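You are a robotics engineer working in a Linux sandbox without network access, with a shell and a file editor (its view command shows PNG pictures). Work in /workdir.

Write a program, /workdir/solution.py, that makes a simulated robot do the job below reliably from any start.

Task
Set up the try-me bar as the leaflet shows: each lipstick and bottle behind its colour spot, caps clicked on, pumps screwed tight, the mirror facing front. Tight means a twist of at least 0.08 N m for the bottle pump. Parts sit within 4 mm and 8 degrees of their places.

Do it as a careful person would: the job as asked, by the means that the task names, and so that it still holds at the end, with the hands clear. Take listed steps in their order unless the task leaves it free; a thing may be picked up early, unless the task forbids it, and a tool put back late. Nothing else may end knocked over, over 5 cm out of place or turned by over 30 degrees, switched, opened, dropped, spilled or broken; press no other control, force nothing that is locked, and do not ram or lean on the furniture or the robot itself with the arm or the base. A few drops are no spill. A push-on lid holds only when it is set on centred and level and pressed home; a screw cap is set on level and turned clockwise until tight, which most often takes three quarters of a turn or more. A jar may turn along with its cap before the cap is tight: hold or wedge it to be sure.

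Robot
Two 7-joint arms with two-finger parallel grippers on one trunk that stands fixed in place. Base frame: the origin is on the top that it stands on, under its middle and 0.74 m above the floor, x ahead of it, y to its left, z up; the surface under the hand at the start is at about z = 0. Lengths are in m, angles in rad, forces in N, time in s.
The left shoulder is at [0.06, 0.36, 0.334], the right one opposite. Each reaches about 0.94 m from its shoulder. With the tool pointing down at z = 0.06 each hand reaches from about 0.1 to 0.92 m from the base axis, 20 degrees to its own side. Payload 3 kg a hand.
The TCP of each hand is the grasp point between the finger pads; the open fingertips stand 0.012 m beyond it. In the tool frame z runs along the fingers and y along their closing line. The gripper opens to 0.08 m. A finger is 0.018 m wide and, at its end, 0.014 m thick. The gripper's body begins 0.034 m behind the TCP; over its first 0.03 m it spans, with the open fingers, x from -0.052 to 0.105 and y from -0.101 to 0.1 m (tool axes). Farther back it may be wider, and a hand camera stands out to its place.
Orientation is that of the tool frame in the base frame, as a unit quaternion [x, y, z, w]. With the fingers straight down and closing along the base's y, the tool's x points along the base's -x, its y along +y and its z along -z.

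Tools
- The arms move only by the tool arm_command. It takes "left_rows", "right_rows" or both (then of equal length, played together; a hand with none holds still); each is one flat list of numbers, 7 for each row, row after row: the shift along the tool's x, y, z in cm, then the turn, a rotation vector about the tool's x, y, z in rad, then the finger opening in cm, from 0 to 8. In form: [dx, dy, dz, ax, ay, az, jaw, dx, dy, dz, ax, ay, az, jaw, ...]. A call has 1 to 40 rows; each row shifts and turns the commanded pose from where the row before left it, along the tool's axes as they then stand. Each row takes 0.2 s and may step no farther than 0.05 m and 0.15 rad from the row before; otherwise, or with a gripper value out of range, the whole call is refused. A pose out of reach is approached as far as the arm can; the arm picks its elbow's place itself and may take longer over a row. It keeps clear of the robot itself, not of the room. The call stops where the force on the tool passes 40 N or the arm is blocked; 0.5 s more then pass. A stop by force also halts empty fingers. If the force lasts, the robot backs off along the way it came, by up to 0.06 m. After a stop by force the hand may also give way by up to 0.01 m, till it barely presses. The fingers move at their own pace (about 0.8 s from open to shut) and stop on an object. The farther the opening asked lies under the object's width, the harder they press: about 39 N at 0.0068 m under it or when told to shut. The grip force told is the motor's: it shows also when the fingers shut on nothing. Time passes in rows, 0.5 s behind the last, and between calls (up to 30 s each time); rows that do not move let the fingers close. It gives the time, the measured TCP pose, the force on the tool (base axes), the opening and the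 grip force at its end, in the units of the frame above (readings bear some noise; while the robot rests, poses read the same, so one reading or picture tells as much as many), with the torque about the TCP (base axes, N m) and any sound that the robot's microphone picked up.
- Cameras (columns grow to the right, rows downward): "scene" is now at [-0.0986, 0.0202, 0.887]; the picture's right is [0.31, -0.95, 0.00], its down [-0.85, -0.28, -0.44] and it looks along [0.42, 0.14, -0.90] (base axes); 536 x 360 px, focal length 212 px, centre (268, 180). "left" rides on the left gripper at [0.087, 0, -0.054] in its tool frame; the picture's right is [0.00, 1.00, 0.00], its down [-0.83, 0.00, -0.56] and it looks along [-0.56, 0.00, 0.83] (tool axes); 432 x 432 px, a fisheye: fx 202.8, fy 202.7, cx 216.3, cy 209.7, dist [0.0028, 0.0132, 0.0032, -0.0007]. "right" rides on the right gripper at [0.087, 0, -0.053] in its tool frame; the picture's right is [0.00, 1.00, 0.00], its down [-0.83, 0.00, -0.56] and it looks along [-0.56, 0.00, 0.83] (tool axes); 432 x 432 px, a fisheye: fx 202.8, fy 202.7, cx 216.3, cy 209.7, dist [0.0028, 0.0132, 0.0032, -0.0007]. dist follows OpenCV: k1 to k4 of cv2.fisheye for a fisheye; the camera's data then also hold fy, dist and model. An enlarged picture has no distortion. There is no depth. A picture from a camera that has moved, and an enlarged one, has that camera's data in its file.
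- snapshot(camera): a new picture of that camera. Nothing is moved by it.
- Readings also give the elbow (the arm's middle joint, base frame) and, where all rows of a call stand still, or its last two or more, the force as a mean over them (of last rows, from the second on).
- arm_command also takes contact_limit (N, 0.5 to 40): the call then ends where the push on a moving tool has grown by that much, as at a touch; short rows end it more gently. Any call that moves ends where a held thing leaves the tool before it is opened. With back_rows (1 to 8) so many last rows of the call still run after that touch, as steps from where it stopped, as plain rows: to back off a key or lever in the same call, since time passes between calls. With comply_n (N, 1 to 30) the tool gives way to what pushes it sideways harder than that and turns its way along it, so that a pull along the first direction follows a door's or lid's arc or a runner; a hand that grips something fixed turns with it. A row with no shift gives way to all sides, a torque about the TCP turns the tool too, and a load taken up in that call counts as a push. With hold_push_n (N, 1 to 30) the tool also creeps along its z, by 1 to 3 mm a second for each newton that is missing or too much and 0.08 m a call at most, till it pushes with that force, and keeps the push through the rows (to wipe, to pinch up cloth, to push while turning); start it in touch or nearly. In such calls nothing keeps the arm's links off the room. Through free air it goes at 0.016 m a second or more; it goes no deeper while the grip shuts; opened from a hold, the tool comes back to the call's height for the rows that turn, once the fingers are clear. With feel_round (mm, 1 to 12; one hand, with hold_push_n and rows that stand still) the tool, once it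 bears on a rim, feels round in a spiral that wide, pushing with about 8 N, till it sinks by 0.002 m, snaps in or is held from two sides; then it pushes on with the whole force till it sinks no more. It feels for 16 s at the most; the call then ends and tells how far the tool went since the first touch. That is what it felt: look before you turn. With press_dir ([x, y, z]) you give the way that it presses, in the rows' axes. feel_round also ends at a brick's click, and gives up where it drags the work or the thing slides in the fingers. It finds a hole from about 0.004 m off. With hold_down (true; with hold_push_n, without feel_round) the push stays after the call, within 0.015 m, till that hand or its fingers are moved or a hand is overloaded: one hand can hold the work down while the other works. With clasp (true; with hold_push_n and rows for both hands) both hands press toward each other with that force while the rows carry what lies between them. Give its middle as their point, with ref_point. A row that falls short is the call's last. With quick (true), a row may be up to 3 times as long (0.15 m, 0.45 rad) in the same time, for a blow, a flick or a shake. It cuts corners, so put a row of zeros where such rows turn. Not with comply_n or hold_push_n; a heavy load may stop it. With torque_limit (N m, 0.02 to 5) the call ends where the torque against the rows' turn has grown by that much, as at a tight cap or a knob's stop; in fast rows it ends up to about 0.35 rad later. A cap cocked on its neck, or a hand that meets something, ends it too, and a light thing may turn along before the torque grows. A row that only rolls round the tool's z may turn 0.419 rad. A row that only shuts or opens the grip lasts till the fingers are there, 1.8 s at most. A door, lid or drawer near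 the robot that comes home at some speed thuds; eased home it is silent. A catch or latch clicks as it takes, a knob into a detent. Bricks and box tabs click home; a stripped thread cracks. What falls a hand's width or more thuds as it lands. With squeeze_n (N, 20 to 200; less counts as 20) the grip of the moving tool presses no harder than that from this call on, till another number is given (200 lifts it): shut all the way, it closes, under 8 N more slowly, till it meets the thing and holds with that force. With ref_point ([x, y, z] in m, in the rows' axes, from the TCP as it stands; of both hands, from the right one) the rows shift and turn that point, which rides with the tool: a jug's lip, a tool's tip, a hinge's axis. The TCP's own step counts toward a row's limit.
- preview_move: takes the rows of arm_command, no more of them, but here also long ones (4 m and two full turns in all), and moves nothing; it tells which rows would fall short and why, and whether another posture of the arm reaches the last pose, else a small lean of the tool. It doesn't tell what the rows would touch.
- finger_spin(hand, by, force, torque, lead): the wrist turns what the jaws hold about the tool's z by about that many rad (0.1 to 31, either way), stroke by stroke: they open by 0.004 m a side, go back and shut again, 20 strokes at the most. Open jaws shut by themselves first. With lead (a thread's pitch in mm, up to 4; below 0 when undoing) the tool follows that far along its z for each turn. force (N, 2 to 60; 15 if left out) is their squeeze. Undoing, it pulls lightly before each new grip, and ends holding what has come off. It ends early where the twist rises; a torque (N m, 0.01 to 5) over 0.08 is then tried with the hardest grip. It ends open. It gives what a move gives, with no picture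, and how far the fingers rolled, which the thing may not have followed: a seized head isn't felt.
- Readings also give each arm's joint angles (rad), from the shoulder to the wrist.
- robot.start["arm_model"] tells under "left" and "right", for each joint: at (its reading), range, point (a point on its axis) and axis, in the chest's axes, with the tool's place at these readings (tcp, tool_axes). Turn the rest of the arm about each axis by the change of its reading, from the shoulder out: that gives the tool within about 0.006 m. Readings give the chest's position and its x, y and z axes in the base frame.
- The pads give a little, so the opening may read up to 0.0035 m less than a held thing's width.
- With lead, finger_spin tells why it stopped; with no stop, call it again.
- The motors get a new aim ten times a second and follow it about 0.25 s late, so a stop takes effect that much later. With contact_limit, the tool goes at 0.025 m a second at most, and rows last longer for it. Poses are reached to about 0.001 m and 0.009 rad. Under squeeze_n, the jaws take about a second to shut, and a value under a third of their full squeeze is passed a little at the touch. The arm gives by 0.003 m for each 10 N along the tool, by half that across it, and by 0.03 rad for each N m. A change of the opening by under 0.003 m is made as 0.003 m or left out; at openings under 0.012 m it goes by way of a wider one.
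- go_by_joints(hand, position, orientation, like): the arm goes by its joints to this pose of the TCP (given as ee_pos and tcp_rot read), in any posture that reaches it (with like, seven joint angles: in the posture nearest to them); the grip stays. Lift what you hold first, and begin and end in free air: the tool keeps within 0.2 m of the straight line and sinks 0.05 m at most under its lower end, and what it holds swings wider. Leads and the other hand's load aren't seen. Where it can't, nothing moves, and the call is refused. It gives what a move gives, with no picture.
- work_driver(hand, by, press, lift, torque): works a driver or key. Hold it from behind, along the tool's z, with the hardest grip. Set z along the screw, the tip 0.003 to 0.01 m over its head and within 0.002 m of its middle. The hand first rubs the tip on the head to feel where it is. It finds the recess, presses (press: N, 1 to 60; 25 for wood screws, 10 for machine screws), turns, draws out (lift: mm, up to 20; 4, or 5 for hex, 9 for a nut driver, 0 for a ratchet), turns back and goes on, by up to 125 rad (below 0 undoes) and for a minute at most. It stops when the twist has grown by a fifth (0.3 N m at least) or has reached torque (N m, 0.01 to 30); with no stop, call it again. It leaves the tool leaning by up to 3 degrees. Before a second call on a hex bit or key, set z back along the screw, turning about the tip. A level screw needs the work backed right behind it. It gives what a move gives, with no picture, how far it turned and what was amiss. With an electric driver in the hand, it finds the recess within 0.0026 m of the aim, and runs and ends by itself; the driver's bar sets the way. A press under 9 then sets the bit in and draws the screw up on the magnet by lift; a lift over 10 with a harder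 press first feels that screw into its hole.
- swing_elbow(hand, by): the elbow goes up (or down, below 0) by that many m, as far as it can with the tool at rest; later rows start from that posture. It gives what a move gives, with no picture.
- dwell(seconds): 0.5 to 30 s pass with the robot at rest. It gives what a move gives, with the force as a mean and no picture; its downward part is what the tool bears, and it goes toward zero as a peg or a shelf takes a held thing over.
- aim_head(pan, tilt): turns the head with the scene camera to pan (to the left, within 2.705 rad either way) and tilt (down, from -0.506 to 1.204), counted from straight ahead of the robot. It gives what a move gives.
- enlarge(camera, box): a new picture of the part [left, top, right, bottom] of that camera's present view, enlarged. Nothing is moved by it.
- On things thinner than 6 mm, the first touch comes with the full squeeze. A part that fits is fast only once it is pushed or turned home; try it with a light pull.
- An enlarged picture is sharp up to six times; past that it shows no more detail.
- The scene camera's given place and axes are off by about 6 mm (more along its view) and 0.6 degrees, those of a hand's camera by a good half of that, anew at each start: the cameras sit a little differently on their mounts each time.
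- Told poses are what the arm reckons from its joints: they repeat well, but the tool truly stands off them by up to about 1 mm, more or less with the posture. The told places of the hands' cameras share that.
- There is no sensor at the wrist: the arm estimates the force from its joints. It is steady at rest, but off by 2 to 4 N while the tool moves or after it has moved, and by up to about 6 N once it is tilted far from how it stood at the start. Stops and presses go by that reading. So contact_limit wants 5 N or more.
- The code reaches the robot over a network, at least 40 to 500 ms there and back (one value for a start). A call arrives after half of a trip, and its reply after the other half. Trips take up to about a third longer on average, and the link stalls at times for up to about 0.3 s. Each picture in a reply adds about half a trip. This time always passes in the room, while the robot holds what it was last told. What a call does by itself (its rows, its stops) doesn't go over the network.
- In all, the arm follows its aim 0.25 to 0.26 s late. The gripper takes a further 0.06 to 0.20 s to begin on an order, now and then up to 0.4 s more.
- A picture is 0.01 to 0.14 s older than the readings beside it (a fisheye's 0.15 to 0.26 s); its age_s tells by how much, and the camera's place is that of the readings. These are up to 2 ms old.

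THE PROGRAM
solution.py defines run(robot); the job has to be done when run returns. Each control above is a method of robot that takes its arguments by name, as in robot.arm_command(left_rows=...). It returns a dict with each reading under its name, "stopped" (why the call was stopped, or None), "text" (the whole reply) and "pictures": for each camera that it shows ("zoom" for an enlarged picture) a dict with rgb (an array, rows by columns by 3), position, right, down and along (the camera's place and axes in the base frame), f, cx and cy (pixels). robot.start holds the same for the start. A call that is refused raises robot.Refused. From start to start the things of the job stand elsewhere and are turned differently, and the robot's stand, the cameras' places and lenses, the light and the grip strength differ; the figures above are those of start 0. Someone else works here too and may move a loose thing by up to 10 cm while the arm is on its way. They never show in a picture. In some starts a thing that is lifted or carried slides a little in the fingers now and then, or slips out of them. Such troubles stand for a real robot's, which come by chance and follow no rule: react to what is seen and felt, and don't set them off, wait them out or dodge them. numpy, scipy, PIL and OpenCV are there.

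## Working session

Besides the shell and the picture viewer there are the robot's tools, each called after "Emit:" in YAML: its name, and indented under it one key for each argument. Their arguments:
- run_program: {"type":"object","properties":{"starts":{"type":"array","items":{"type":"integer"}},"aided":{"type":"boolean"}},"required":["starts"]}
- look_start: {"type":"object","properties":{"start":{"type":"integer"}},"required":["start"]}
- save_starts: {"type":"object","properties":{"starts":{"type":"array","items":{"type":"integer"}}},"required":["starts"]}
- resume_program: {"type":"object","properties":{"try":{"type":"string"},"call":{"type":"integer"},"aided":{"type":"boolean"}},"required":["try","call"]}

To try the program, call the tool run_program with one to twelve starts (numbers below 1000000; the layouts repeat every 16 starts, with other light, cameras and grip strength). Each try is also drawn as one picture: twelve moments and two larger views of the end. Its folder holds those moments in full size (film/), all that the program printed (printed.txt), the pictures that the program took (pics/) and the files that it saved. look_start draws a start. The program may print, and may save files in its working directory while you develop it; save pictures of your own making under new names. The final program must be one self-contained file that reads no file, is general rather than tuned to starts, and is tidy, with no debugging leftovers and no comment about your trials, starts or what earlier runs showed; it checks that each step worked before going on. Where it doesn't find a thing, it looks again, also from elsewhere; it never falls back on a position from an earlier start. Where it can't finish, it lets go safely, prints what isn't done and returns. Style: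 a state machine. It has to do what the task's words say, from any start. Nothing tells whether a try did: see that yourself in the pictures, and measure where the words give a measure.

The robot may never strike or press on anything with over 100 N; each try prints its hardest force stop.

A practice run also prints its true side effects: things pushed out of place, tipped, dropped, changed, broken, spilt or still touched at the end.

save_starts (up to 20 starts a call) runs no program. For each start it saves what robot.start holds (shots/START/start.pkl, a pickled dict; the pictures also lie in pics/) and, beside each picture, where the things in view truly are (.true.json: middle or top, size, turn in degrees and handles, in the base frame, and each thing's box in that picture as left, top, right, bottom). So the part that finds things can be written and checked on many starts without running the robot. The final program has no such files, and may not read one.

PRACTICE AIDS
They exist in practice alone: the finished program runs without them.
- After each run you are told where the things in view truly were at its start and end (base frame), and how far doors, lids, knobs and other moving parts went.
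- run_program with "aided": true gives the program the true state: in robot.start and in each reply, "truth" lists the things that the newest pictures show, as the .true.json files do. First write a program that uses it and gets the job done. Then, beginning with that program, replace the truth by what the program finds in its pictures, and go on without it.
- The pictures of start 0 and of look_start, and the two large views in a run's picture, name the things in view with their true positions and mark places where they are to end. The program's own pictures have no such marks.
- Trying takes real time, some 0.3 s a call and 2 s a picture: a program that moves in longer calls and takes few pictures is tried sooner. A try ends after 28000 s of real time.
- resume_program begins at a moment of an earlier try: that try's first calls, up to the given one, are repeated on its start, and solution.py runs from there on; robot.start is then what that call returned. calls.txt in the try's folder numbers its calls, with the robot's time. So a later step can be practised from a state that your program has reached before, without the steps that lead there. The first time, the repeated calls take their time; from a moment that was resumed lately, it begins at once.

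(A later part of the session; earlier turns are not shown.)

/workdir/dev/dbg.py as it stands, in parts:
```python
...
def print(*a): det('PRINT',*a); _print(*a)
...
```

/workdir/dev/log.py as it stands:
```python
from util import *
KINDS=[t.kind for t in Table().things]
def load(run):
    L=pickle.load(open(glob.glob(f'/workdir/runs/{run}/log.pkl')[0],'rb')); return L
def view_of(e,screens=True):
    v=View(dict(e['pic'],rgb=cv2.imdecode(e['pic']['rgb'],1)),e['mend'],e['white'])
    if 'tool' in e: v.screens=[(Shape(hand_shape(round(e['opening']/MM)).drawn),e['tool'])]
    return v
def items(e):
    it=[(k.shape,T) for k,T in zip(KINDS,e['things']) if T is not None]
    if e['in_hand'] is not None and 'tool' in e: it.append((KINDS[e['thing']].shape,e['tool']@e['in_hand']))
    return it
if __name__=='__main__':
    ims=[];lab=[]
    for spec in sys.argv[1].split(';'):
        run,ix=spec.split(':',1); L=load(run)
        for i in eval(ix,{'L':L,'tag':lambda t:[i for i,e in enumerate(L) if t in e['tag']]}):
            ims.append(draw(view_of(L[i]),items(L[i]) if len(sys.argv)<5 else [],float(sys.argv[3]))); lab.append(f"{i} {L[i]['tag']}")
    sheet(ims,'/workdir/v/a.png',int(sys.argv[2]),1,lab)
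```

View /workdir/start0/pics/000_scene.png

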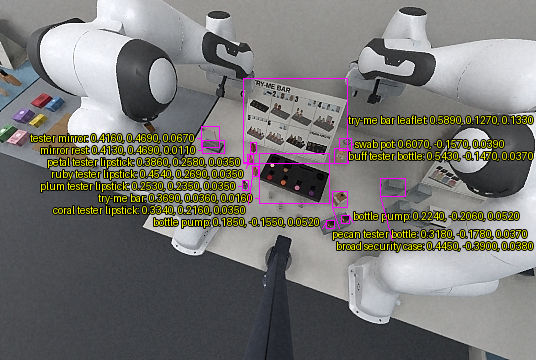

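```bash
cd /workdir; ls runs/018_start1; cat runs/018_start1/printed.txt | head -30; head -c 9000 runs/018_start8/detail.txt; cat dev/util.py dev/lay.py dev/data.py dev/plan1.py
```

```text
calls.txt
clutter.npy
detail.txt
film
film.png
log.pkl
pics
printed.txt
solution.py
seat: the pump does not go down into its place
seat: the pump does not go down into its place
reach: the cap is not where it should be
seat: the cap does not go down into its place
seat: the cap does not go down into its place
The try-me bar is set up.
survey t=168.2 wall 0.739 bar[392  18] lea[512  46] pec[ 410 -195] buf[ 407 -254] rub[436 333] cor[338 217] pet[446 215] plu[248 214] pum[ 298 -228] pum[ 312 -257] pum[ 283 -199] mir[304 442] mir[305 442] swa[ 508 -217] cap[199 106] cap[ 243 -132] cap[201  -5] cap[246  63]
== t=196.9 pecan bottle->pecan bottle right cost 6.4 h54 tilt0 at [ 411. -195.] cpu 0.4
  close#26 reach share 0.81 [-0.2 -0.5 -0. ][ 0.  -0.   0.5]
    t=216.0 r {'contact': 8} p=[ 411.  -194.6   52.9] F=[-0.1, -0.4, 2.3] o=46.1/0.1  
  close#27 grip share 0.77 [ 0.6 -1.7 -0. ][ 0.  -0.   0.8]
      true-nominal (cam,y,up) [ 0.   0.4 -1.5] tilt 1 nominal tilt 0.4
  load#28 share 0.39 [ 0.4 -1.1 -0.5][-0. -0. -0.]
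  bar#29 share 0.94 [ 0.1 -0.2 -0.2][ 0.   0.  -0.1]
      true-nominal (cam,y,up) [ 0.2  0.2 -0.7] tilt 0 nominal tilt 0.3
  load#30 share 0.54 [ 0.4 -0.9  0.5][-0.  0.  0.]
  bar#31 share 0.94 [ 0.2 -0.  -0.5][ 0.  0. -0.]
    t=242.6 r {'contact': 6} p=[428.8  68.6  83.8] F=[-2.0, -1.0, 1.0] o=35.8/36.8 TOUCH 
    t=244.1 r {'contact': 9} p=[428.7  68.6  83.8] F=[-1.7, -0.7, 0.8] o=35.8/37.2 TOUCH 
      true-nominal (cam,y,up) [ 0.1 -0.4 -0.7] tilt 0 nominal tilt 0.0
  load#32 share 0.64 [ 0.4 -0.6  1. ][-0.  0.  0.]
  bar#33 share 0.94 [ 0.1 -0.6 -0.6][ 0.  0. -0.]
      true-nominal (cam,y,up) [-0.4  0.2 -1.4] tilt 0 nominal tilt 0.0
  load#34 share 0.69 [ 0.3 -0.6  0.9][-0.  0.  0.]
  bar#35 share 0.94 [ 0.2 -0.6 -0.3][ 0.   0.  -0.1]
    t=257.7 r {'contact': 6} p=[427.9  68.2  64.9] F=[0.2, -0.2, 2.1] o=35.8/36.9 TOUCH 
  close#36 inspect share 0.88 [0.3 0.2 0. ][0.  0.  0.7]
== t=280.6 buff bottle->buff bottle left cost 21.2 h64 tilt0 at [ 408. -254.] cpu 3.2
  close#38 reach share 0.86 [ 0.1 -0.9  0. ][-0.   0.   0.1]
    t=298.2 l {'contact': 8} p=[ 406.8 -254.3   63.8] F=[-0.3, 0.7, 0.9] o=46.1/0.0  
  close#39 grip share 0.83 [ 0.  -0.2 -0. ][ 0.  -0.   0.7]
      true-nominal (cam,y,up) [ 0.5 -0.2  0.5] tilt 0 nominal tilt 0.3
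  load#40 share 0.71 [ 0.2 -0.3 -0.7][ 0. -0.  0.]
  bar#41 share 0.79 [ 0.1 -1.  -0.3][0.  0.  0.1]
      true-nominal (cam,y,up) [0.3 0.3 0.3] tilt 0 nominal tilt 0.3
  load#42 share 0.71 [ 0.2 -0.1 -0.7][-0. -0. -0.]
  bar#43 share 0.82 [-0.1 -0.8 -0.3][0.  0.  0.1]
    t=322.4 l {'contact': 6} p=[424.8 133.5  73.8] F=[-0.5, -1.8, -0.8] o=35.5/36.8 TOUCH 
  close#44 inspect share 0.90 [ 0.7 -0.5 -0. ][-0.  0. -1.]
== t=333.1 pump->pump of the buff bottle left cost 7.6 h14 tilt0 at [ 284. -199.] cpu 1.4
  close#46 reach share 0.80 [ 0.2  0.5 -0. ][-0.  0.  0.]
    t=354.5 l {'contact': 8} p=[ 282.7 -200.1   69.5] F=[-0.1, 1.1, 2.4] o=35.5/0.0  
  close#47 grip share 0.66 [ 0.4 -0.9  0. ][0. 0. 0.]
      true-nominal (cam,y,up) [-0.5 -0.2  0.1] tilt 0 nominal tilt 0.4
  load#48 share 0.64 [ 0.2 -0.7 -0.4][ 0. -0. -0.]
  bar#49 share 0.92 [ 0.3 -0.4 -0.7][0. 0. 0.]
      true-nominal (cam,y,up) [-0.9 -0.8  0.2] tilt 0 nominal tilt 0.2
  load#50 share 0.57 [ 0.2 -0.3 -0.5][-0. -0. -0.]
  bar#51 share 0.92 [ 0.4 -0.5 -0.8][0.  0.  0.1]
    t=385.0 l {'contact': 6} p=[425.  132.7  97.6] F=[-0.7, -0.8, -0.9] o=24.7/37.3 TOUCH 
    t=386.4 l {'contact': 9} p=[425.2 132.6  97.6] F=[-2.3, -0.5, -0.2] o=24.7/37.1 TOUCH 
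      true-nominal (cam,y,up) [-1.6 -0.1 -0.4] tilt 0 nominal tilt 0.4
  load#52 share 0.40 [ 0.1 -0.6 -0.5][ 0. -0. -0.]
  bar#53 share 0.92 [ 0.5 -0.6 -0.8][0. 0. 0.]
      true-nominal (cam,y,up) [-2.1 -0.2  0.4] tilt 0 nominal tilt 0.4
  load#54 share 0.44 [-0.  -0.3 -1.6][ 0. -0. -0.]
  bar#55 share 0.92 [ 0.2 -0.4 -0.6][0. 0. 0.]
    t=405.3 l {'contact': 6} p=[423.7 133.2  97.4] F=[0.1, -0.7, -0.8] o=24.7/37.5 TOUCH 
    t=406.7 l {'contact': 9} p=[423.8 133.1  97.4] F=[-0.1, 0.8, -1.4] o=24.7/37.0 TOUCH 
      true-nominal (cam,y,up) [-2.7  0.3  0.3] tilt 0 nominal tilt 0.3
  load#56 share 0.49 [-0.2 -0.4 -1.7][ 0. -0. -0.]
  bar#57 share 0.92 [ 0.3 -0.5 -0.5][0. 0. 0.]
      true-nominal (cam,y,up) [-2.2 -0.3  0.3] tilt 0 nominal tilt 0.4
  load#58 share 0.42 [-0.2 -0.8 -0.7][ 0. -0. -0.]
  bar#59 share 0.92 [ 0.4 -0.5 -0.5][0. 0. 0.]
    t=421.1 l {'contact': 6} p=[425.2 133.4  97.5] F=[-0.8, 1.8, -1.0] o=24.7/36.7 TOUCH 
    t=422.5 l {'contact': 9} p=[425.3 133.3  97.5] F=[-1.9, 0.3, -1.2] o=24.7/36.9 TOUCH 
PRINT seat: the pump does not go down into its place
      true-nominal (cam,y,up) [-3.3 -0.1  0.3] tilt 0 nominal tilt 0.2
  load#60 share 0.56 [-0.4 -1.3 -1.3][ 0. -0. -0.]
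      true-nominal (cam,y,up) [-2.2 -0.   0.4] tilt 0 nominal tilt 0.2
  load#61 share 0.53 [-0.6 -0.8 -1. ][ 0. -0. -0.]
    t=447.0 l {'contact': 6} p=[ 283.3 -201.1   70.8] F=[-1.1, -0.9, -0.3] o=24.7/36.8 TOUCH 
  close#62 inspect share 0.79 [-0.7  1.   0. ][ 0. -0.  0.]
== t=460.7 pump->pump of the buff bottle left cost 7.6 h14 tilt0 at [ 283. -200.] cpu 1.4
  close#64 reach share 0.79 [ 0.7 -0.8  0. ][0. 0. 0.]
    t=478.5 l {'contact': 8} p=[ 282.9 -198.5   69. ] F=[-2.7, 0.1, -1.0] o=34.6/0.1  
  close#65 grip share 0.66 [-0.2 -0.3 -0. ][-0.  0. -0.]
      true-nominal (cam,y,up) [-0.7 -0.2  1. ] tilt 0 nominal tilt 0.4
  load#66 share 0.65 [-0.3 -0.4 -0.4][0. 0. 0.]
  bar#67 share 0.92 [ 0.2 -0.5 -0.6][0. 0. 0.]
      true-nominal (cam,y,up) [-0.1 -0.5  1.1] tilt 1 nominal tilt 0.4
  load#68 share 0.64 [-0.6 -0.7 -0.1][0. 0. 0.]
  bar#69 share 0.92 [ 0.5 -0.5 -0.7][0. 0. 0.]
    t=508.0 l {'contact': 6} p=[424.5 132.6  97.1] F=[0.1, 1.1, -1.0] o=24.7/36.8 TOUCH 
    t=509.5 l {'contact': 9} p=[424.7 132.5  97.1] F=[-0.4, -0.5, -1.1] o=24.7/37.1 TOUCH 
      true-nominal (cam,y,up) [ 0.2 -0.   0.5] tilt 0 nominal tilt 0.3
  load#70 share 0.63 [-0.7 -0.7 -0.1][0. 0. 0.]
  bar#71 share 0.92 [ 0.3 -0.5 -0.7][0. 0. 0.]
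      true-nominal (cam,y,up) [-0.4 -0.8  0.7] tilt 0 nominal tilt 0.3
  load#72 share 0.67 [-0.5 -0.2 -0. ][0. 0. 0.]
  bar#73 share 0.92 [ 0.3 -0.5 -0.7][0.  0.  0.1]
    t=527.2 l {'contact': 6} p=[423.9 133.4  92.3] F=[-0.2, 0.9, -0.1] o=24.7/36.9 TOUCH 
  close#74 inspect share 0.87 [ 1.1 -0.2  0. ][ 0. -0.  0.]
== t=534.7 pump->pump of the buff bottle left cost 6.1 h14 tilt0 at [424. 133.] cpu 0.3
  close#76 reach share 0.83 [ 0.7  0.  -0. ][-0. -0. -0.]
    t=550.1 l {'contact': 8} p=[424.9 133.7  91.7] F=[-2.2, -1.4, -1.4] o=34.6/0.1  
    t=561.6 l {'by': 1.0, 'force': 20, 'torque': 0.13, 'lead': 3} p=[424.7 134.1  92.1] F=[-1.3, 0.7, -1.5] o=38.9/0.0  ['fingers rolled: 0.995', 'strokes: 1']
    t=571.7 l {'by': 1.0, 'force': 20, 'torque': 0.13, 'lead': 3} p=[424.  133.1  91.2] F=[-0.9, -0.4, -1.8] o=39.1/0.0  ['fingers rolled: 0.995', 'strokes: 1']
    t=581.2 l {'by': 1.0, 'force': 20, 'torque': 0.13, 'lead': 3} p=[423.8 133.6  90.7] F=[0.3, -1.1, -0.6] o=39.1/0.0  ['fingers rolled: 0.995', 'strokes: 1']
    t=591.2 l {'by': 1.0, 'force': 20, 'torque': 0.13, 'lead': 3} p=[424.1 133.5  90.2] F=[0.1, 0.4, -0.8] o=39.1/0.0  ['fingers rolled: 0.995', 'strokes: 1']
    t=601.0 l {'by': 1.0, 'force': 20, 'torque': 0.13, 'lead': 3} p=[424.1 133.7  89.9] F=[-0.9, 0.9, -2.2] o=39.1/0.0  ['fingers rolled: 0.995', 'strokes: 1']
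    t=611.1 l {'by': 1.0, 'force': 20, 'torque': 0.13, 'lead': 3} p=[424.1 133.7  89.7] F=[-0.8, 1.1, -1.5] o=39.1/0.1  ['fingers rolled: 0.995', 'strokes: 1']
    t=620.8 l {'by': 1.0, 'force': 20, 'torque': 0.13, 'lead': 3} p=[423.8 133.2  88.8] F=[-2.1, 0.8, -2.1] o=38.9/0.0  ['fingers rolled: 0.995', 'strokes: 1']
    t=630.7 l {'by': 1.0, 'force': 20, 'torque': 0.13, 'lead': 3} p=[423.7 133.2  88.5] F=[-1.1, -1.0, -3.0] o=38.9/0.1  ['fingers rolled: 0.995', 'strokes: 1']
    t=640.6 l {'by': 1.0, 'force': 20, 'torque': 0.13, 'lead': 3} p=[424.4 133.9  88.2] F=[-2.5, 0.6, -1.5] o=38.5/0.1  ['fingers rolled: 0.995', 'strokes: 1']
    t=650.4 l {'by': 1.0, 'force': 20, 'torque': 0.13, 'lead': 3} p=[423.9 133.5  87.3] F=[-0.1, 1.5, 0.3] o=38.7/0.0  ['fingers rolled: 0.995', 'strokes: 1']
    t=660.5 l {'by': 1.0, 'force': 20, 'torque': 0.13, 'lead': 3} p=[424.3 133.9  86.9] F=[-1.6, -0.6, -1.8] o=38.9/0.0  ['fingers rolled: 0.995', 'strokes: 1']
    t=670.2 l {'by': 1.0, 'force': 20, 'torque': 0.13, 'lead': 3} p=[424.  133.7  86.6] F=[-0.8, 0.5, 0.8] o=39.1/0.1  ['fingers rolled: 0.995', 'strokes: 1']
    t=686.5 l {'by': 1.0, 'force': 20, 'torque': 0.13, 'lead': 3} p=[424.  133.3  86. ] F=[-0.8, 1.4, -1.8] o=39.1/0.0 the twist at the wrist rose to the torque asked for ['fingers rolled: 0.367', 'strokes: 2']
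  close#77 inspect share 0.77 [ 0.2 -0.9  0. ][ 0. -0.  0.]
== t=698.0 pump->pump of the pecan bottle left cost 7.9 h14 tilt0 at [ 312. -257.] cpu 0.6
  close#79 reach share 0.78 [-0.1 -0.   0. ][-0.  0.  0.]
    t=718.7 l {'contact': 8} p=[ 312.1 -256.8   69.3] F=[-2.0, -1.3, -1.5] o=34.0/0.0  
  close#80 grip share 0.63 [-0.4 -0.5 -0. ][-0. -0.  0.]
      true-nominal (cam,y,up) [-1.3 -0.1 -0.3] tilt 1 nominal tilt 0.3
  load#81 share 0.50 [-0.5 -0.4 -0.9][-0. -0. -0.]
  bar#82 share 0.93 [-0.1 -0.3 -0.3][0.  0.  0.1]
      true-nominal (cam,y,up) [-1.3  0.5  0.8] tilt 1 nominal tilt 0.5
  load#83 share 0.56 [-0.8 -0.6 -0.6][-0. -0.  0.]
  bar#84 share 0.93 [-0.1 -0.5 import os; os.environ["OMP_NUM_THREADS"]=os.environ["OPENBLAS_NUM_THREADS"]="1"
import pickle,sys,glob,numpy as np,cv2
sys.path.insert(0,'/workdir/dev'); from show import sheet
np.set_printoptions(precision=2,suppress=True,linewidth=160)
for _f in sorted(glob.glob('/workdir/src/p*.py')): exec(compile(open(_f).read(),_f,'exec'))
def draw(v,items,s=1):
    im=cv2.resize(np.uint8(v.rgb.clip(0,255)),None,fx=s,fy=s,interpolation=cv2.INTER_CUBIC)
    for sh,T in items:
        for u in v.outline(sh,T)[1]: cv2.circle(im,tuple(np.int32(((u+.5)*s-.5)*16)),10,(0,255,0),-1,cv2.LINE_AA,4)
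    return im[::-1,::-1] if v.size[0]==432 else im
from util import *
import json
def layout(s):
    T={}
    for f in glob.glob(f'/workdir/shots/{s}/pics/*.true.json'):
        for t in json.load(open(f))['things']: T[(t['name'],tuple(t['centre']))]=t
    f=f'/workdir/runs/011_start{s}/truth.pkl'
    if len(T)<16 and os.path.exists(f):
        for t in pickle.load(open(f,'rb'))['truth']: T[(t['name'],tuple(t['centre']))]=t
    return list(T.values())
def short(n): return n.replace(' tester','').replace('tester ','').replace('bottle pump','pump').replace('lipstick cap','cap').replace('try-me bar leaflet','leaflet').replace('try-me ','')
def true_pose(t,kind=None):
    T=upright(t['centre'][0],t['centre'][1],t['foot_top_z'][0],t['yaw']*DEG)
    if kind is LEAFLET: T=T@upright(y=-.096)@LEAFLET.stance
    if kind is MIRROR and T[2,3]<.006: T=T@upright(y=-.0033,z=-.004)@MIRROR.stance
    if kind is PUMP: T=raised(T,.048)
    return T
if __name__=='__main__':
    for s in range(16):
        L=layout(s); print(s,[(short(t['name']),t['centre'][:2],t['size'],t['yaw']) for t in L if 'case' in t['name'] or 'holder' in t['name'] or 'rest' in t['name']], len(L))
from util import *
STARTS=[0,2,4,5,7,8,9,10,11,13,14,15]
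def white_of(views):
    t=np.concatenate([v.rgb[::4,::4].reshape(-1,3) for v in views]); b=t.sum(1)
    return np.median(t[b>np.median(b)],0)
def load(s):
    L=pickle.load(open(f'/workdir/runs/011_start{s}/log.pkl','rb')); d=pickle.load(open(f'/workdir/runs/011_start{s}/truth.pkl','rb'))
    mend={e['hand']:e['mend'] for e in L}
    V=[]
    L.append(dict(tag='mos',hand='scene',pic=stitched([e['pic'] for e in L if e['tag']=='tile'])))
    for i in(9,19): L[i]['tag']='wide'
    for e in L:
        v=View(e['pic'],mend[e['hand']],None); v.tag=e['tag']; v.hand=e['hand']
        if 'tool' in e: v.screens.append((Shape(hand_shape(e['opening']).solids[:7]),e['tool']))
        V.append(v)
    for h in mend:
        w=white_of([v for v in V if v.hand==h and v.tag in('cal','over')])
        for v in V:
            if v.hand==h: v.white=w
    return V,d
def tpose(t): return upright(t['centre'][0],t['centre'][1],t['foot_top_z'][0],t['yaw']*DEG)
from lay import *
import time
def job(s):
    L=layout(s); tb=Table()
    for th in tb.things:
        for t in L:
            if short(t['name'])==th.kind.name: th.pose=true_pose(t,th.kind); L.remove(t); break
    p=tb.known(PUMP); H=[t for t in tb.things if t.kind is HOLDER][0]
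    if len(p)==2: H.pose=upright(*(p[0].pose+p[1].pose)[:2,3]/2,0,np.arctan2(*(p[0].pose-p[1].pose)[1::-1,3]))
    m=tb.known(MIRROR)
    if m: [t for t in tb.things if t.kind is REST][0].pose=upright(*m[0].pose[:2,3],0,yaw_of(m[0].pose))
    arms=[]
    for g in (1,-1):
        a=Arm.__new__(Arm); a.sign=g; a.side='LR'[g<0]; a.shoulder=np.array([.06,.36*g,.334]); a.column=limb(a.shoulder*(1,1,0),a.shoulder,190); arms.append(a)
    globals()['spot_order']=lambda v,b,k,s:k
    leaflet_steps.__globals__['spot_order']=lambda v,b,k,s:k
    steps=leaflet_steps(None,tb.bar.pose); o=f'{s} far {apply(tb.leaflet.pose,LEAFLET.shape.corners)[:,0].max():.3f}'; t0=time.time()
    wall=(Shape([Block(20,1400,0,500,x=10)]),upright(.685))
    for step in steps:
        for _ in step:
            plans=[]
            for th in tb.things:
                pl=[p for p in step if p.kind is th.kind and not p.thing]
                if pl and th.pose is not None and not any(p.thing is th for p in step):
                    rel=Relief(np.concatenate([apply(T,sh.skin(max(3*MM,sh.step/2) if sh.high[2]<.3 else .006)) for sh,T in tb.screens(th)+[STAND,wall]+[a.column for a in arms]]))
                    plans+=carry_plans(arms,rel,tb.bar.pose,th,pl)
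            if not plans: o+=f' NONE {step[0].kind.name}'; continue
            b=min(plans,key=lambda p:p.cost); b.place.thing=b.thing; b.thing.pose=tb.bar.pose@b.place.seat@b.spin
            tilt=lean_of(b.hold@DOWN)/DEG
            o+=f' {b.thing.kind.name[:3]}{b.arm.side}{b.cost:.0f}'+(f't{tilt:.0f}' if tilt>1 else '')+(f'h{b.hold[2,3]/MM:.0f}' if abs(b.hold[2,3]/MM-b.thing.kind.grips[0])>1 else '')
            if b.thing.kind is PUMP:
                rel=Relief(np.concatenate([apply(T,sh.skin(max(3*MM,sh.step/2))) for sh,T in tb.screens(b.thing)]))
                o+=f'(s{min(p.cost for p in screw_plans(arms,rel,b.place)):.0f})'
    return o+f' {time.time()-t0:.0f}s'
if __name__=='__main__':
  print({k.name:[(round(h[2,3]/MM),round(lean_of(h@DOWN)/DEG)) for h,c in holds(k)] for k in (BOTTLES[0],LIPSTICKS[0],PUMP,POT,MIRROR,CAP)})
  from multiprocessing import Pool
  cv2.setNumThreads(1)
  with Pool(2) as p: print('\n'.join(p.map(job,eval(sys.argv[1]))))
```

```bash
cd /workdir; for s in 0 5 7 9; do echo "#### $s"; grep -E "^(==|PRINT|survey|  PREVIEW|  UNREACH|  MOVED)" runs/018_start$s/detail.txt | cut -c1-330 | awk '{k=substr($0,1,60); if(seen[k]++<1) print}' | head -42; done
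```

```text
#### 0
survey t=179.8 wall 0.736 bar[368  36] lea[492 126] pec[ 317 -177] buf[ 542 -145] rub[452 270] cor[332 216] pet[384 258] plu[251 235] pum[ 203 -180] pum[ 184 -154] pum[ 223 -205] mir[411 469] mir[411 469] swa[ 608 -156] cap[214  53] cap[248 -28] cap[185 -30] cap[246 111]
== t=216.1 pecan bottle->pecan bottle left cost 1.6 h54 tilt0 at [ 318. -178.] cpu 0.5
== t=271.0 buff bottle->buff bottle left cost 28.3 h64 tilt24 at [ 542. -146.] cpu 2.2
== t=320.1 pump->pump of the buff bottle left cost 7.4 h14 tilt0 at [ 184. -155.] cpu 1.2
== t=384.8 pump->pump of the buff bottle left cost 6.1 h14 tilt0 at [418. 145.] cpu 0.3
== t=551.7 pump->pump of the pecan bottle left cost 7.5 h14 tilt0 at [ 224. -205.] cpu 0.4
== t=611.6 pump->pump of the pecan bottle left cost 6.1 h14 tilt0 at [412.  80.] cpu 0.2
== t=787.7 swab pot->swab pot right cost 1.5 h51 tilt0 at [ 609. -156.] cpu 0.4
== t=856.6 mirror->mirror left cost 3.3 h110 tilt0 at [411. 469.] cpu 0.3
== t=946.2 plum lipstick->plum lipstick right cost 1.7 h41 tilt0 at [252. 236.] cpu 0.4
PRINT seat: the plum lipstick does not go down into its place
== t=1057.9 plum lipstick->plum lipstick right cost 1.6 h41 tilt0 at [252. 235.] cpu 0.2
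== t=1129.0 petal lipstick->petal lipstick left cost 9.3 h41 tilt0 at [385. 259.] cpu 0.2
== t=1200.8 ruby lipstick->ruby lipstick left cost 15.9 h41 tilt12 at [452. 270.] cpu 0.2
== t=1262.3 coral lipstick->coral lipstick left cost 18.3 h41 tilt36 at [333. 217.] cpu 0.4
== t=1352.8 cap->cap of the plum lipstick right cost 6.2 h32 tilt0 at [214.  54.] cpu 8.2
== t=1417.0 cap->cap of the petal lipstick right cost 6.4 h32 tilt0 at [247. 111.] cpu 4.7
  MOVED lipstick cap [0.28 0.2  0.02] tilt 0 from  seen at reach/look_closely 147
PRINT reach: the cap is not where it should be
survey t=1522.0 wall 0.736 bar[368  36] lea[492 126] pec[411  79] buf[417 145] rub[351 138] cor[344  72] pet[337   6] plu[332 -58] pum[ 203 -180] pum[417 145] pum[412  79] mir[416  -4] mir[411 469] swa[398 -78] cap[331 -58] cap[248 -28] cap[185 -30] cap[277 203]
== t=1542.1 cap->cap of the petal lipstick right cost 6.6 h32 tilt0 at [278. 203.] cpu 4.5
== t=1650.3 cap->cap of the ruby lipstick left cost 7.2 h32 tilt0 at [186. -30.] cpu 2.4
== t=1715.2 cap->cap of the coral lipstick left cost 7.2 h32 tilt0 at [249. -28.] cpu 0.6
PRINT seat: the cap does not go down into its place
  MOVED lipstick cap [ 0.25 -0.03  0.03] tilt 0 from  seen at seat/measure_load 201
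PRINT inspect: the cap is not where it should be
survey t=1897.6 wall 0.736 bar[368  36] lea[492 126] pec[411  79] buf[417 145] rub[351 138] cor[344  72] pet[337   6] plu[332 -58] pum[ 203 -180] pum[417 145] pum[412  79] mir[416  -4] mir[411 469] swa[398 -78] cap[331 -58] cap LOST cap[346 137] cap[336   6]
PRINT choose: the cap is not in sight, or not in reach
survey t=1983.7 wall 0.736 bar[368  36] lea[492 126] pec[411  79] buf[417 145] rub[351 138] cor[344  72] pet[337   6] plu[332 -58] pum[ 203 -180] pum[417 145] pum[412  79] mir[416  -4] mir[411 469] swa[398 -78] cap[331 -58] cap LOST cap[346 137] cap[336   6]
survey t=2073.6 wall 0.736 bar[368  36] lea[492 126] pec[411  79] buf[417 145] rub[351 138] cor[344  72] pet[337   6] plu[332 -58] pum[ 203 -180] pum[417 145] pum[412  79] mir[416  -4] mir[411 469] swa[398 -78] cap[331 -58] cap LOST cap[346 137] cap[336   6]
survey t=2162.5 wall 0.736 bar[368  36] lea[492 126] pec[411  79] buf[417 145] rub[351 138] cor[344  72] pet[337   6] plu[332 -58] pum[ 203 -180] pum[417 145] pum[412  79] mir[416  -4] mir[411 469] swa[398 -78] cap[331 -58] cap LOST cap[346 137] cap[336   6]
PRINT Not done: cap of the coral lipstick
#### 5
survey t=165.2 wall 0.685 bar[324  63] lea[484  54] pec[ 291 -183] buf[ 326 -247] rub[361 247] cor[216 280] pet[441 160] plu[290 387] pum[ 190 -176] pum[ 170 -151] pum[ 209 -202] mir[462 357] mir[462 357] swa[ 403 -148] cap[114  90] cap[158  82] cap[169 221] cap[194 172]
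== t=195.9 pecan bottle->pecan bottle left cost 8.3 h54 tilt12 at [ 292. -183.] cpu 0.5
== t=255.7 buff bottle->buff bottle right cost 13.4 h54 tilt24 at [ 326. -248.] cpu 0.1
== t=312.1 pump->pump of the buff bottle left cost 7.3 h14 tilt0 at [ 171. -151.] cpu 1.2
== t=379.4 pump->pump of the buff bottle left cost 6.1 h14 tilt0 at [373. 171.] cpu 0.3
== t=534.0 pump->pump of the pecan bottle left cost 7.5 h14 tilt0 at [ 209. -202.] cpu 0.4
== t=593.2 pump->pump of the pecan bottle left cost 6.1 h14 tilt0 at [367. 105.] cpu 0.3
== t=763.6 swab pot->swab pot right cost 0.2 h51 tilt0 at [ 404. -148.] cpu 0.8
== t=824.6 mirror->mirror left cost 3.3 h110 tilt0 at [462. 358.] cpu 0.3
== t=869.7 plum lipstick->plum lipstick left cost 10.6 h41 tilt36 at [291. 388.] cpu 0.4
  PREVIEW right hand would fall short: row 5, 6, 7, 8, 9, 10, 11, 12, 13, 14, 15, 16, 17, 18, 19, 20 (row 5: the arm would meet the other arm; short by 0.013 m and 0.087 rad; another posture of the arm reaches the last pose)
  UNREACHABLE right [0.48 1.32 0.94] rows 20
== t=939.3 ruby lipstick->ruby lipstick right cost 13.8 h41 tilt24 at [362. 247.] cpu 0.4
  UNREACHABLE right [0.52 1.09 1.18] rows 17
  UNREACHABLE right [ 0.49  0.15 -1.03] rows 19
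  UNREACHABLE right [ 0.75  1.26 -2.13] rows 19
  PREVIEW right hand would fall short: row 15, 16, 17, 18, 19, 20 (row 15: the arm would meet the other arm; short by 0.04 m and 0.663 rad; another posture of the arm reaches the last pose)
  UNREACHABLE right [0.48 1.39 0.88] rows 20
  UNREACHABLE right [0.33 0.52 0.17] rows 18
== t=1010.3 coral lipstick->None left cost 23.8 h41 tilt36 at [216. 281.] cpu 5.7
  MOVED coral tester lipstick [0.29 0.55 0.04] tilt 2 from [array([0.22, 0.28, 0.04])] seen at seat/measure_load 103
== t=1052.1 coral lipstick->coral lipstick left cost 13.2 h41 tilt0 at [290. 548.] cpu 0.1
  MOVED coral tester lipstick [0.29 0.55 0.04] tilt 0 from [array([0.22, 0.28, 0.04]), array([0.29, 0.55, 0.04])] seen at grip/look_closely 107
PRINT choose: the petal lipstick is not in sight, or not in reach
survey t=1174.4 wall 0.685 bar[324  63] lea[484  54] pec[367 105] buf[374 171] rub[307 164] cor[299  99] pet[441 160] plu[287 -31] pum[ 190 -176] pum[374 172] pum[368 106] mir[370  26] mir[462 357] swa[353 -51] cap[114  90] cap[158  82] cap[169 221] cap[194 172]
survey t=1255.8 wall 0.685 bar[324  63] lea[484  54] pec[367 105] buf[374 171] rub[307 164] cor[299  99] pet[441 160] plu[287 -31] pum[ 190 -176] pum[374 172] pum[368 106] mir[370  26] mir[462 357] swa[353 -51] cap[114  90] cap[158  82] cap[169 221] cap[194 172]
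survey t=1335.1 wall 0.685 bar[324  63] lea[484  54] pec[367 105] buf[374 171] rub[307 164] cor[299  99] pet[441 160] plu[287 -31] pum[ 190 -176] pum[374 172] pum[368 106] mir[370  26] mir[462 357] swa[353 -51] cap[114  90] cap[158  82] cap[169 221] cap[194 172]
== t=1351.6 cap->cap of the plum lipstick right cost 6.2 h32 tilt0 at [158.  82.] cpu 5.3
PRINT seat: the cap does not go down into its place
PRINT carry: the right arm did not get there (stopped in row 21 (right hand): the held thing left the tool; the commanded pose is now the measured one)
survey t=1518.1 wall 0.685 bar[324  63] lea[484  54] pec[367 105] buf[374 171] rub[307 164] cor[299  99] pet[441 160] plu[287 -31] pum[ 190 -176] pum[374 172] pum[368 106] mir[370  26] mir[462 357] swa[353 -51] cap[114  90] cap LOST cap[169 221] cap[194 172]
== t=1534.1 cap->cap of the plum lipstick right cost 6.5 h32 tilt0 at [169. 222.] cpu 3.4
  MOVED lipstick cap [0.18 0.07 0.01] tilt 90 from  seen at approach 179
== t=1599.2 cap->cap of the coral lipstick right cost 6.5 h32 tilt0 at [195. 172.] cpu 1.8
== t=1657.4 cap->cap of the ruby lipstick right cost 7.5 h32 tilt0 at [114.  91.] cpu 0.5
  MOVED lipstick cap [0.11 0.09 0.03] tilt 0 from  seen at seat/measure_load 219
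== t=1755.2 cap->cap of the ruby lipstick right cost 7.5 h32 tilt0 at [113.  91.] cpu 0.5
PRINT Not done: petal lipstick, cap of the petal lipstick
#### 7
survey t=166.5 wall 0.737 bar[359 -33] lea[485 -17] pec[ 413 -242] buf[ 408 -380] rub[443 252] cor[196  45] pet[323 149] plu[232 239] pum[ 318 -355] pum[ 306 -385] pum[ 330 -326] mir[356 323] mir[357 324] swa[ 535 -283] cap[228 -30] cap[ 165 -129] cap[ 314 -224] cap[246  53]
== t=196.9 pecan bottle->pecan bottle right cost 1.3 h54 tilt0 at [ 414. -243.] cpu 0.5
== t=240.1 buff bottle->buff bottle right cost 10.4 h54 tilt0 at [ 409. -381.] cpu 0.1
== t=298.8 pump->pump of the buff bottle left cost 8.5 h14 tilt0 at [ 331. -326.] cpu 1.0
== t=353.2 pump->pump of the buff bottle left cost 6.1 h14 tilt0 at [405.  76.] cpu 0.3
  PREVIEW left hand would fall short: row 7, 8, 9, 10, 11, 12, 13, 14, 15 (row 7: the arm would meet the other arm; short by 0.011 m and 0.087 rad; another posture of the arm reaches the last pose)
  UNREACHABLE left [ 0.52 -0.74  1.47] rows 23
== t=528.3 pump->pump of the pecan bottle right cost 14.0 h17 tilt24 at [ 306. -385.] cpu 0.4
== t=586.1 pump->pump of the pecan bottle left cost 6.2 h14 tilt0 at [401.  10.] cpu 0.3
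== t=754.7 swab pot->swab pot right cost 7.0 h51 tilt24 at [ 535. -284.] cpu 0.6
== t=817.3 mirror->mirror left cost 3.8 h110 tilt0 at [356. 324.] cpu 0.3
PRINT inspect: the mirror is off its place
survey t=943.3 wall 0.737 bar[359 -33] lea[488 -19] pec[402  10] buf[405  75] rub[443 252] cor[196  45] pet[323 149] plu[232 239] pum[ 318 -355] pum[401  10] pum[405  76] mir[412 -80] mir[357 324] swa[ 393 -147] cap[228 -30] cap[ 165 -129] cap[ 314 -224] cap[246  53]
== t=955.5 plum lipstick->plum lipstick right cost 1.7 h41 tilt0 at [233. 240.] cpu 0.5
== t=1025.6 ruby lipstick->ruby lipstick left cost 8.8 h41 tilt12 at [444. 253.] cpu 0.3
== t=1090.6 coral lipstick->coral lipstick right cost 13.3 h41 tilt0 at [197.  45.] cpu 0.2
== t=1153.8 petal lipstick->petal lipstick left cost 18.4 h41 tilt0 at [324. 150.] cpu 3.1
== t=1233.1 cap->cap of the petal lipstick right cost 6.2 h32 tilt0 at [229. -30.] cpu 7.5
== t=1304.3 cap->cap of the ruby lipstick left cost 6.2 h32 tilt0 at [246.  53.] cpu 4.3
== t=1367.8 cap->cap of the coral lipstick left cost 6.3 h32 tilt0 at [ 166. -129.] cpu 1.6
PRINT seat: the cap does not go down into its place
  MOVED lipstick cap [ 0.17 -0.13  0.03] tilt 0 from  seen at seat/measure_load 170
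== t=1457.7 cap->cap of the coral lipstick left cost 6.3 h32 tilt0 at [ 166. -131.] cpu 1.8
== t=1519.1 cap->cap of the plum lipstick right cost 7.6 h32 tilt0 at [ 315. -224.] cpu 0.5
PRINT reach: the right arm did not get there (out of reach)
survey t=1625.4 wall 0.737 bar[359 -33] lea[488 -19] pec[402  10] buf[405  75] rub[338  67] cor[333   0] pet[329 -64] plu[ 324 -130] pum[ 318 -355] pum[401  10] pum[405  76] mir[412 -80] mir[357 324] swa[ 393 -147] cap[328 -64] cap[332   1] cap[ 314 -225] cap[336  66]
== t=1637.6 cap->cap of the plum lipstick right cost 9.2 h32 tilt12 at [ 314. -225.] cpu 0.4
  MOVED lipstick cap [ 0.32 -0.22  0.03] tilt 1 from  seen at seat/measure_load 211
== t=1721.2 cap->cap of the plum lipstick right cost 7.6 h32 tilt0 at [ 314. -224.] cpu 0.5
survey t=1821.7 wall 0.737 bar[359 -33] lea[488 -19] pec[402  10] buf[405  75] rub[338  67] cor[333   0] pet[329 -64] plu[ 324 -130] pum[ 318 -355] pum[401  10] pum[405  76] mir[412 -80] mir[357 324] swa[ 393 -147] cap[328 -64] cap[332   1] cap[ 314 -224] cap[336  66]
== t=1834.1 cap->cap of the plum lipstick right cost 7.6 h32 tilt0 at [ 315. -224.] cpu 0.5
survey t=1942.3 wall 0.737 bar[359 -33] lea[487 -19] pec[402  10] buf[405  75] rub[338  67] cor[333   0] pet[329 -64] plu[ 324 -130] pum[ 318 -355] pum[401  10] pum[405  76] mir[412 -80] mir[357 324] swa[ 393 -147] cap[328 -64] cap[332   1] cap[ 314 -224] cap[336  66]
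== t=1954.9 cap->cap of the plum lipstick right cost 7.6 h32 tilt0 at [ 315. -224.] cpu 0.5
survey t=2062.3 wall 0.737 bar[359 -33] lea[487 -19] pec[402  10] buf[405  75] rub[338  67] cor[333   0] pet[329 -64] plu[ 324 -130] pum[ 318 -355] pum[401  10] pum[405  76] mir[412 -80] mir[357 324] swa[ 393 -147] cap[328 -64] cap[332   1] cap[ 314 -224] cap[336  66]
== t=2073.9 cap->cap of the plum lipstick right cost 7.6 h32 tilt0 at [ 314. -224.] cpu 0.4
survey t=2181.3 wall 0.737 bar[359 -33] lea[487 -19] pec[402  10] buf[405  75] rub[338  67] cor[333   0] pet[329 -64] plu[ 324 -130] pum[ 318 -355] pum[401  10] pum[405  76] mir[412 -80] mir[357 324] swa[ 393 -147] cap[328 -64] cap[332   1] cap[ 314 -224] cap[336  66]
PRINT Not done: cap of the plum lipstick
#### 9
survey t=157.0 wall 0.687 bar[348 -21] lea[499 -45] pec[ 355 -251] buf[ 441 -337] rub[462 181] cor[186 166] pet[299 235] plu[363 214] pum[ 281 -297] pum[ 279 -329] pum[ 283 -265] mir[370 388] mir[370 388] swa[ 449 -241] cap[107 -36] cap[194  32] cap[171 -93] cap[166 -15]
== t=187.8 pecan bottle->pecan bottle right cost 3.1 h54 tilt12 at [ 356. -251.] cpu 0.5
== t=232.3 buff bottle->buff bottle right cost 15.6 h60 tilt24 at [ 442. -337.] cpu 0.1
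  PREVIEW left hand would fall short: row 7, 8, 9, 10, 11 (row 7: the arm would meet the other arm; short by 0.007 m and 0.087 rad; another posture of the arm reaches the last pose)
  UNREACHABLE left [ 0.47 -0.67  1.08] rows 22
  UNREACHABLE left [ 0.49 -0.8   1.21] rows 22
  PREVIEW left hand would fall short: row 4, 5, 6, 7, 8, 9, 10, 11 (row 4: the arm would meet the other arm; short by 0.059 m and 0.122 rad; another posture of the arm reaches the last pose)
  UNREACHABLE left [ 0.47 -0.67  1.08] rows 17
  UNREACHABLE left [ 0.49 -0.8   1.21] rows 16
  PREVIEW left hand would fall short: row 6, 7, 8, 9, 10, 11, 12, 13, 14 (row 6: the arm would meet the other arm; short by 0.024 m and 0.209 rad; another posture of the arm reaches the last pose)
  UNREACHABLE left [ 0.47 -0.67  1.08] rows 21
  UNREACHABLE left [ 0.49 -0.8   1.21] rows 21
  UNREACHABLE left [ 0.53 -0.77  1.18] rows 22
  UNREACHABLE left [ 0.51 -0.63  1.3 ] rows 23
  PREVIEW left hand would fall short: row 7, 8, 9, 10, 11, 12, 13, 14, 15 (row 7: the arm would meet the other arm; short by 0.068 m and 0.698 rad; another posture of the arm reaches the last pose)
  UNREACHABLE left [ 0.53 -0.77  1.18] rows 23
PRINT choose: the pump is not in sight, or not in reach
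survey t=356.9 wall 0.687 bar[348 -21] lea[499 -45] pec[401   6] buf[426  67] rub[462 181] cor[186 166] pet[299 235] plu[363 214] pum[ 281 -297] pum[ 279 -329] pum[ 283 -265] mir[370 388] mir[370 388] swa[ 449 -241] cap[107 -36] cap[194  32] cap[171 -93] cap[166 -15]
survey t=438.9 wall 0.687 bar[348 -21] lea[499 -45] pec[401   6] buf[426  67] rub[462 181] cor[186 166] pet[299 235] plu[363 214] pum[ 281 -297] pum[ 279 -329] pum[ 283 -265] mir[370 388] mir[370 388] swa[ 449 -241] cap[107 -36] cap[194  32] cap[171 -93] cap[166 -15]
  PREVIEW left hand would fall short: row 7, 8, 9, 10 (row 7: the arm would meet the other arm; short by 0.006 m and 0.07 rad; another posture of the arm reaches the last pose)
survey t=517.0 wall 0.687 bar[348 -21] lea[499 -45] pec[401   6] buf[426  67] rub[462 181] cor[186 166] pet[299 235] plu[363 214] pum[ 281 -297] pum[ 279 -329] pum[ 283 -265] mir[370 388] mir[370 388] swa[ 449 -241] cap[107 -36] cap[194  32] cap[171 -93] cap[166 -15]
== t=527.0 swab pot->swab pot right cost 0.2 h51 tilt0 at [ 450. -241.] cpu 0.6
== t=578.0 mirror->mirror left cost 3.6 h110 tilt0 at [370. 389.] cpu 0.2
== t=635.3 coral lipstick->coral lipstick right cost 1.5 h41 tilt0 at [187. 167.] cpu 0.4
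== t=702.5 plum lipstick->plum lipstick left cost 2.4 h41 tilt0 at [364. 214.] cpu 0.3
PRINT seat: the plum lipstick does not go down into its place
  MOVED plum tester lipstick [0.36 0.21 0.04] tilt 0 from [array([0.36, 0.21, 0.04])] seen at seat/measure_load 123
== t=776.7 plum lipstick->plum lipstick left cost 2.4 h41 tilt0 at [364. 213.] cpu 0.2
== t=830.3 petal lipstick->petal lipstick right cost 6.8 h41 tilt0 at [300. 235.] cpu 0.2
== t=897.0 ruby lipstick->ruby lipstick left cost 18.2 h41 tilt0 at [463. 181.] cpu 0.4
== t=945.5 cap->cap of the ruby lipstick left cost 6.2 h32 tilt0 at [167. -15.] cpu 6.2
== t=1003.4 cap->cap of the coral lipstick left cost 6.2 h32 tilt0 at [194.  32.] cpu 3.1
== t=1081.6 cap->cap of the petal lipstick left cost 6.3 h32 tilt0 at [171. -93.] cpu 1.7
PRINT seat: the cap does not go down into its place
== t=1164.2 cap->cap of the petal lipstick left cost 6.3 h32 tilt0 at [171. -93.] cpu 1.8
  PREVIEW left hand would fall short: row 15 (row 15: the arm would meet the other arm; short by 0.009 m and 0.087 rad; another posture of the arm reaches the last pose)
  UNREACHABLE left [ 0.63 -1.3   0.14] rows 18
== t=1207.1 cap->cap of the plum lipstick left cost 19.5 h40 tilt48 at [108. -36.] cpu 3.2
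PRINT Not done: pump of the buff bottle, pump of the pecan bottle
```

```bash
cd /workdir; grep -n -A12 "t=1519.1" runs/018_start7/detail.txt | cut -c1-250; grep -n -A24 "t=1637.6" runs/018_start7/detail.txt | cut -c1-250; awk '$0 ~ /15[12][0-9]\.[0-9]|153[0-9]\.[0-9]/' runs/018_start7/calls.txt | cut -c1-250 | head -20; python3 - <<'E'
import pickle,numpy as np
np.set_printoptions(precision=3,suppress=True)
s=pickle.load(open('/workdir/shots/0/start.pkl','rb'))
m=s['arm_model']
print(m.keys())
for side in('left','right'):
    print(side,m[side].keys())
    for k,v in m[side].items():
        if isinstance(v,list) and isinstance(v[0],dict):
            for j in v: print('  ',j)
        else: print(k,v)
E
```

```text
266:== t=1519.1 cap->cap of the plum lipstick right cost 7.6 h32 tilt0 at [ 315. -224.] cpu 0.5
267-  close#181 reach share 0.69 [ 1.   0.4 -0. ][ 0. -0.  0.]
268-    t=1534.1 r {'contact': 8} p=[ 314.  -225.    71.6] F=[-1.1, 0.8, -0.3] o=30.1/0.1  
269-PRINT reach: the right arm did not get there (out of reach)
270-survey t=1625.4 wall 0.737 bar[359 -33] lea[488 -19] pec[402  10] buf[405  75] rub[338  67] cor[333   0] pet[329 -64] plu[ 324 -130] pum[ 318 -355] pum[401  10] pum[405  76] mir[412 -80] mir[357 324] swa[ 393 -147] cap[328 -64] cap[332   1] cap[ 
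271-== t=1637.6 cap->cap of the plum lipstick right cost 9.2 h32 tilt12 at [ 314. -225.] cpu 0.4
272-  close#196 reach share 0.73 [-0.1 -0.1 -0. ][ 0.  0. -0.]
273-    t=1655.3 r {'contact': 8} p=[ 314.8 -224.8   32.3] F=[-1.3, -0.8, 0.4] o=30.1/0.0  
274-  close#197 grip share 0.69 [0.2 0.7 0.1][-0.  0.  0.]
275-      true-nominal (cam,y,up) [-2.5 -0.2  0.3] tilt 0 nominal tilt 0.2
276-  load#198 share 0.39 [-0.1  0.1 -3.1][-0.  0. -0.]
277-  bar#199 share 0.88 [-0.4  0.2 -0.9][0.  0.  0.1]
278-      true-nominal (cam,y,up) [-3.  -0.4  0.1] tilt 0 nominal tilt 0.1
271:== t=1637.6 cap->cap of the plum lipstick right cost 9.2 h32 tilt12 at [ 314. -225.] cpu 0.4
272-  close#196 reach share 0.73 [-0.1 -0.1 -0. ][ 0.  0. -0.]
273-    t=1655.3 r {'contact': 8} p=[ 314.8 -224.8   32.3] F=[-1.3, -0.8, 0.4] o=30.1/0.0  
274-  close#197 grip share 0.69 [0.2 0.7 0.1][-0.  0.  0.]
275-      true-nominal (cam,y,up) [-2.5 -0.2  0.3] tilt 0 nominal tilt 0.2
276-  load#198 share 0.39 [-0.1  0.1 -3.1][-0.  0. -0.]
277-  bar#199 share 0.88 [-0.4  0.2 -0.9][0.  0.  0.1]
278-      true-nominal (cam,y,up) [-3.  -0.4  0.1] tilt 0 nominal tilt 0.1
279-  load#200 share 0.62 [-0.3 -0.3 -0.4][ 0.  0. -0.]
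280-  bar#201 share 0.86 [-0.5  0.1 -0.8][0.  0.  0.1]
281-    t=1672.7 r {'contact': 6} p=[ 326.  -130.    99.7] F=[-1.2, -1.1, 0.2] o=20.2/43.7 TOUCH 
282-    t=1674.1 r {'contact': 9} p=[ 326.3 -129.7   99.6] F=[-1.3, -0.4, 0.8] o=20.2/44.2 TOUCH 
283-      true-nominal (cam,y,up) [-2.9 -0.8  0.4] tilt 0 nominal tilt 0.1
284-  load#202 share 0.52 [ 0.6 -0.4 -2.6][-0. -0. -0.]
285-  bar#203 share 0.86 [-0.7  0.2 -1. ][0.  0.  0.1]
286-      true-nominal (cam,y,up) [-3.3 -0.5  0.1] tilt 0 nominal tilt 0.1
287-  load#204 share 0.61 [-0.  -0.3 -0.2][ 0.  0. -0.]
288-  bar#205 share 0.86 [-0.6  0.  -0.8][0.  0.  0.1]
289-    t=1686.7 r {'contact': 6} p=[ 324.4 -129.5   98.9] F=[-0.2, -0.9, 0.0] o=20.2/43.9 TOUCH 
290-    t=1688.1 r {'contact': 9} p=[ 324.8 -129.3   99. ] F=[-0.6, -1.2, 0.4] o=20.2/44.1 TOUCH 
291-      true-nominal (cam,y,up) [-3.4 -0.9  0.5] tilt 0 nominal tilt 0.1
292-  load#206 share 0.51 [ 0.8 -0.  -3. ][ 0. -0. -0.]
293-  bar#207 share 0.86 [-0.6  0.2 -0.8][0.  0.  0.1]
294-      true-nominal (cam,y,up) [-2.5 -0.2  0.3] tilt 0 nominal tilt 0.1
295-  load#208 share 0.59 [ 0.2 -0.1 -0.6][ 0.  0. -0.]
880 1510.0 s go_by_joints
881 1513.0 s go_by_joints
882 1516.3 s go_by_joints
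883 1519.1 s go_by_joints
884 1519.4 s preview_move
885 1522.7 s arm_command
886 1522.9 s enlarge
887 1523.2 s snapshot
888 1527.0 s arm_command
889 1527.2 s enlarge
890 1527.5 s snapshot
891 1528.8 s arm_command
892 1534.1 s arm_command
893 1535.0 s arm_command
894 1536.1 s arm_command
895 1538.3 s arm_command
dict_keys(['left', 'right'])
left dict_keys(['at', 'range', 'point', 'axis', 'slides', 'tcp', 'tool_axes'])
at [-0.03578, -0.06405, -0.01134, 2.35986, -0.00209, 0.84963, -0.048]
range [[-2.86234, 2.86234], [-1.72788, 1.72788], [-2.86234, 2.86234], [0.10472, 3.03687], [-2.86234, 2.86234], [-0.57596, 3.12414], [-3.64774, 2.07694]]
point [[0.06, 0.36, 0.0], [0.06, 0.36, 0.0], [0.0398, 0.3593, 0.3154], [0.122, 0.3631, 0.3207], [0.4638, 0.3791, 0.1277], [0.4638, 0.3791, 0.1277], [0.5513, 0.3831, 0.0204]]
axis [[0.0, 0.0, -1.0], [-0.0357, 0.9994, 0.0], [0.0639, 0.0023, -0.998], [-0.0469, 0.9989, -0.0007], [-0.7476, -0.0346, 0.6632], [-0.0456, 0.999, 0.0008], [0.004, -0.0006, 1.0]]
slides [False, False, False, False, False, False, False]
tcp [0.5509, 0.3832, -0.0796]
tool_axes [[-1.0, 0.0025, 0.004], [0.0025, 1.0, 0.0006], [-0.004, 0.0006, -1.0]]
right dict_keys(['at', 'range', 'point', 'axis', 'slides', 'tcp', 'tool_axes'])
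at [0.28763, 0.23614, 0.07069, 1.82963, -0.01745, 1.07704, 0.36634]
range [[-2.86234, 2.86234], [-1.72788, 1.72788], [-2.86234, 2.86234], [0.10472, 3.03687], [-2.86234, 2.86234], [-0.57596, 3.12414], [-3.64774, 2.07694]]
point [[0.06, -0.36, 0.0], [0.06, -0.36, 0.0], [0.1309, -0.339, 0.3073], [0.2059, -0.3108, 0.288], [0.5588, -0.1775, 0.1785], [0.5588, -0.1775, 0.1785], [0.6409, -0.146, 0.0715]]
axis [[0.0, 0.0, 1.0], [-0.2837, 0.9589, 0.0], [0.2243, 0.0663, 0.9723], [-0.3487, 0.9371, 0.0165], [0.8223, 0.3144, -0.4743], [-0.3565, 0.9343, 0.0011], [-0.0008, 0.0009, -1.0]]
slides [False, False, False, False, False, False, False]
tcp [0.6409, -0.1459, -0.0285]
tool_axes [[-1.0, 0.0018, 0.0008], [0.0018, 1.0, 0.0009], [-0.0008, 0.0009, -1.0]]
```

```bash
cd /workdir; ls runs/018_start9/film runs/018_start5/film; cd dev; python3 log.py "018_start9:[tag('survey')[-1]];018_start5:[tag('survey')[-1]]" 2 0.6; cat show.py; python3 -c "
import cv2; print(cv2.imread('/workdir/v/a.png').shape)"
```

```text
runs/018_start5/film:
00_0s.png
01_51s.png
02_92s.png
03_161s.png
04_284s.png
05_443s.png
06_619s.png
07_851s.png
08_1050s.png
09_1302s.png
10_1520s.png
11_1813s.png

runs/018_start9/film:
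00_0s.png
01_31s.png
02_81s.png
03_125s.png
04_206s.png
05_289s.png
06_454s.png
07_627s.png
08_775s.png
09_909s.png
10_1126s.png
11_1263s.png
import sys,pickle,numpy as np,cv2
from PIL import Image
def sheet(ims,out,cols=4,scale=1.0,labels=None):
    ims=[cv2.resize(np.ascontiguousarray(i),None,fx=scale,fy=scale,interpolation=cv2.INTER_AREA if scale<1 else cv2.INTER_CUBIC) for i in ims]
    h=max(i.shape[0] for i in ims);w=max(i.shape[1] for i in ims);cols=min(cols,len(ims));rows=(len(ims)+cols-1)//cols
    M=np.zeros((rows*h,cols*w,3),np.uint8)
    for k,i in enumerate(ims):
        if labels: cv2.putText(i,str(labels[k]),(3,14),0,0.45,(255,255,0),1,cv2.LINE_AA)
        M[k//cols*h:k//cols*h+i.shape[0],k%cols*w:k%cols*w+i.shape[1]]=i
    Image.fromarray(M).save(out)
if __name__=='__main__':
    L=pickle.load(open(sys.argv[1],'rb'))
    idx=eval(sys.argv[2],{'L':L,'tag':lambda t:[i for i,e in enumerate(L) if t in e['tag']]})
    sheet([L[i]['pic']['rgb'][::-1,::-1] for i in idx],'v/a.png',int(sys.argv[3]),float(sys.argv[4]),[f"{i} {L[i]['tag']}" for i in idx])
(456, 1728, 3)
```

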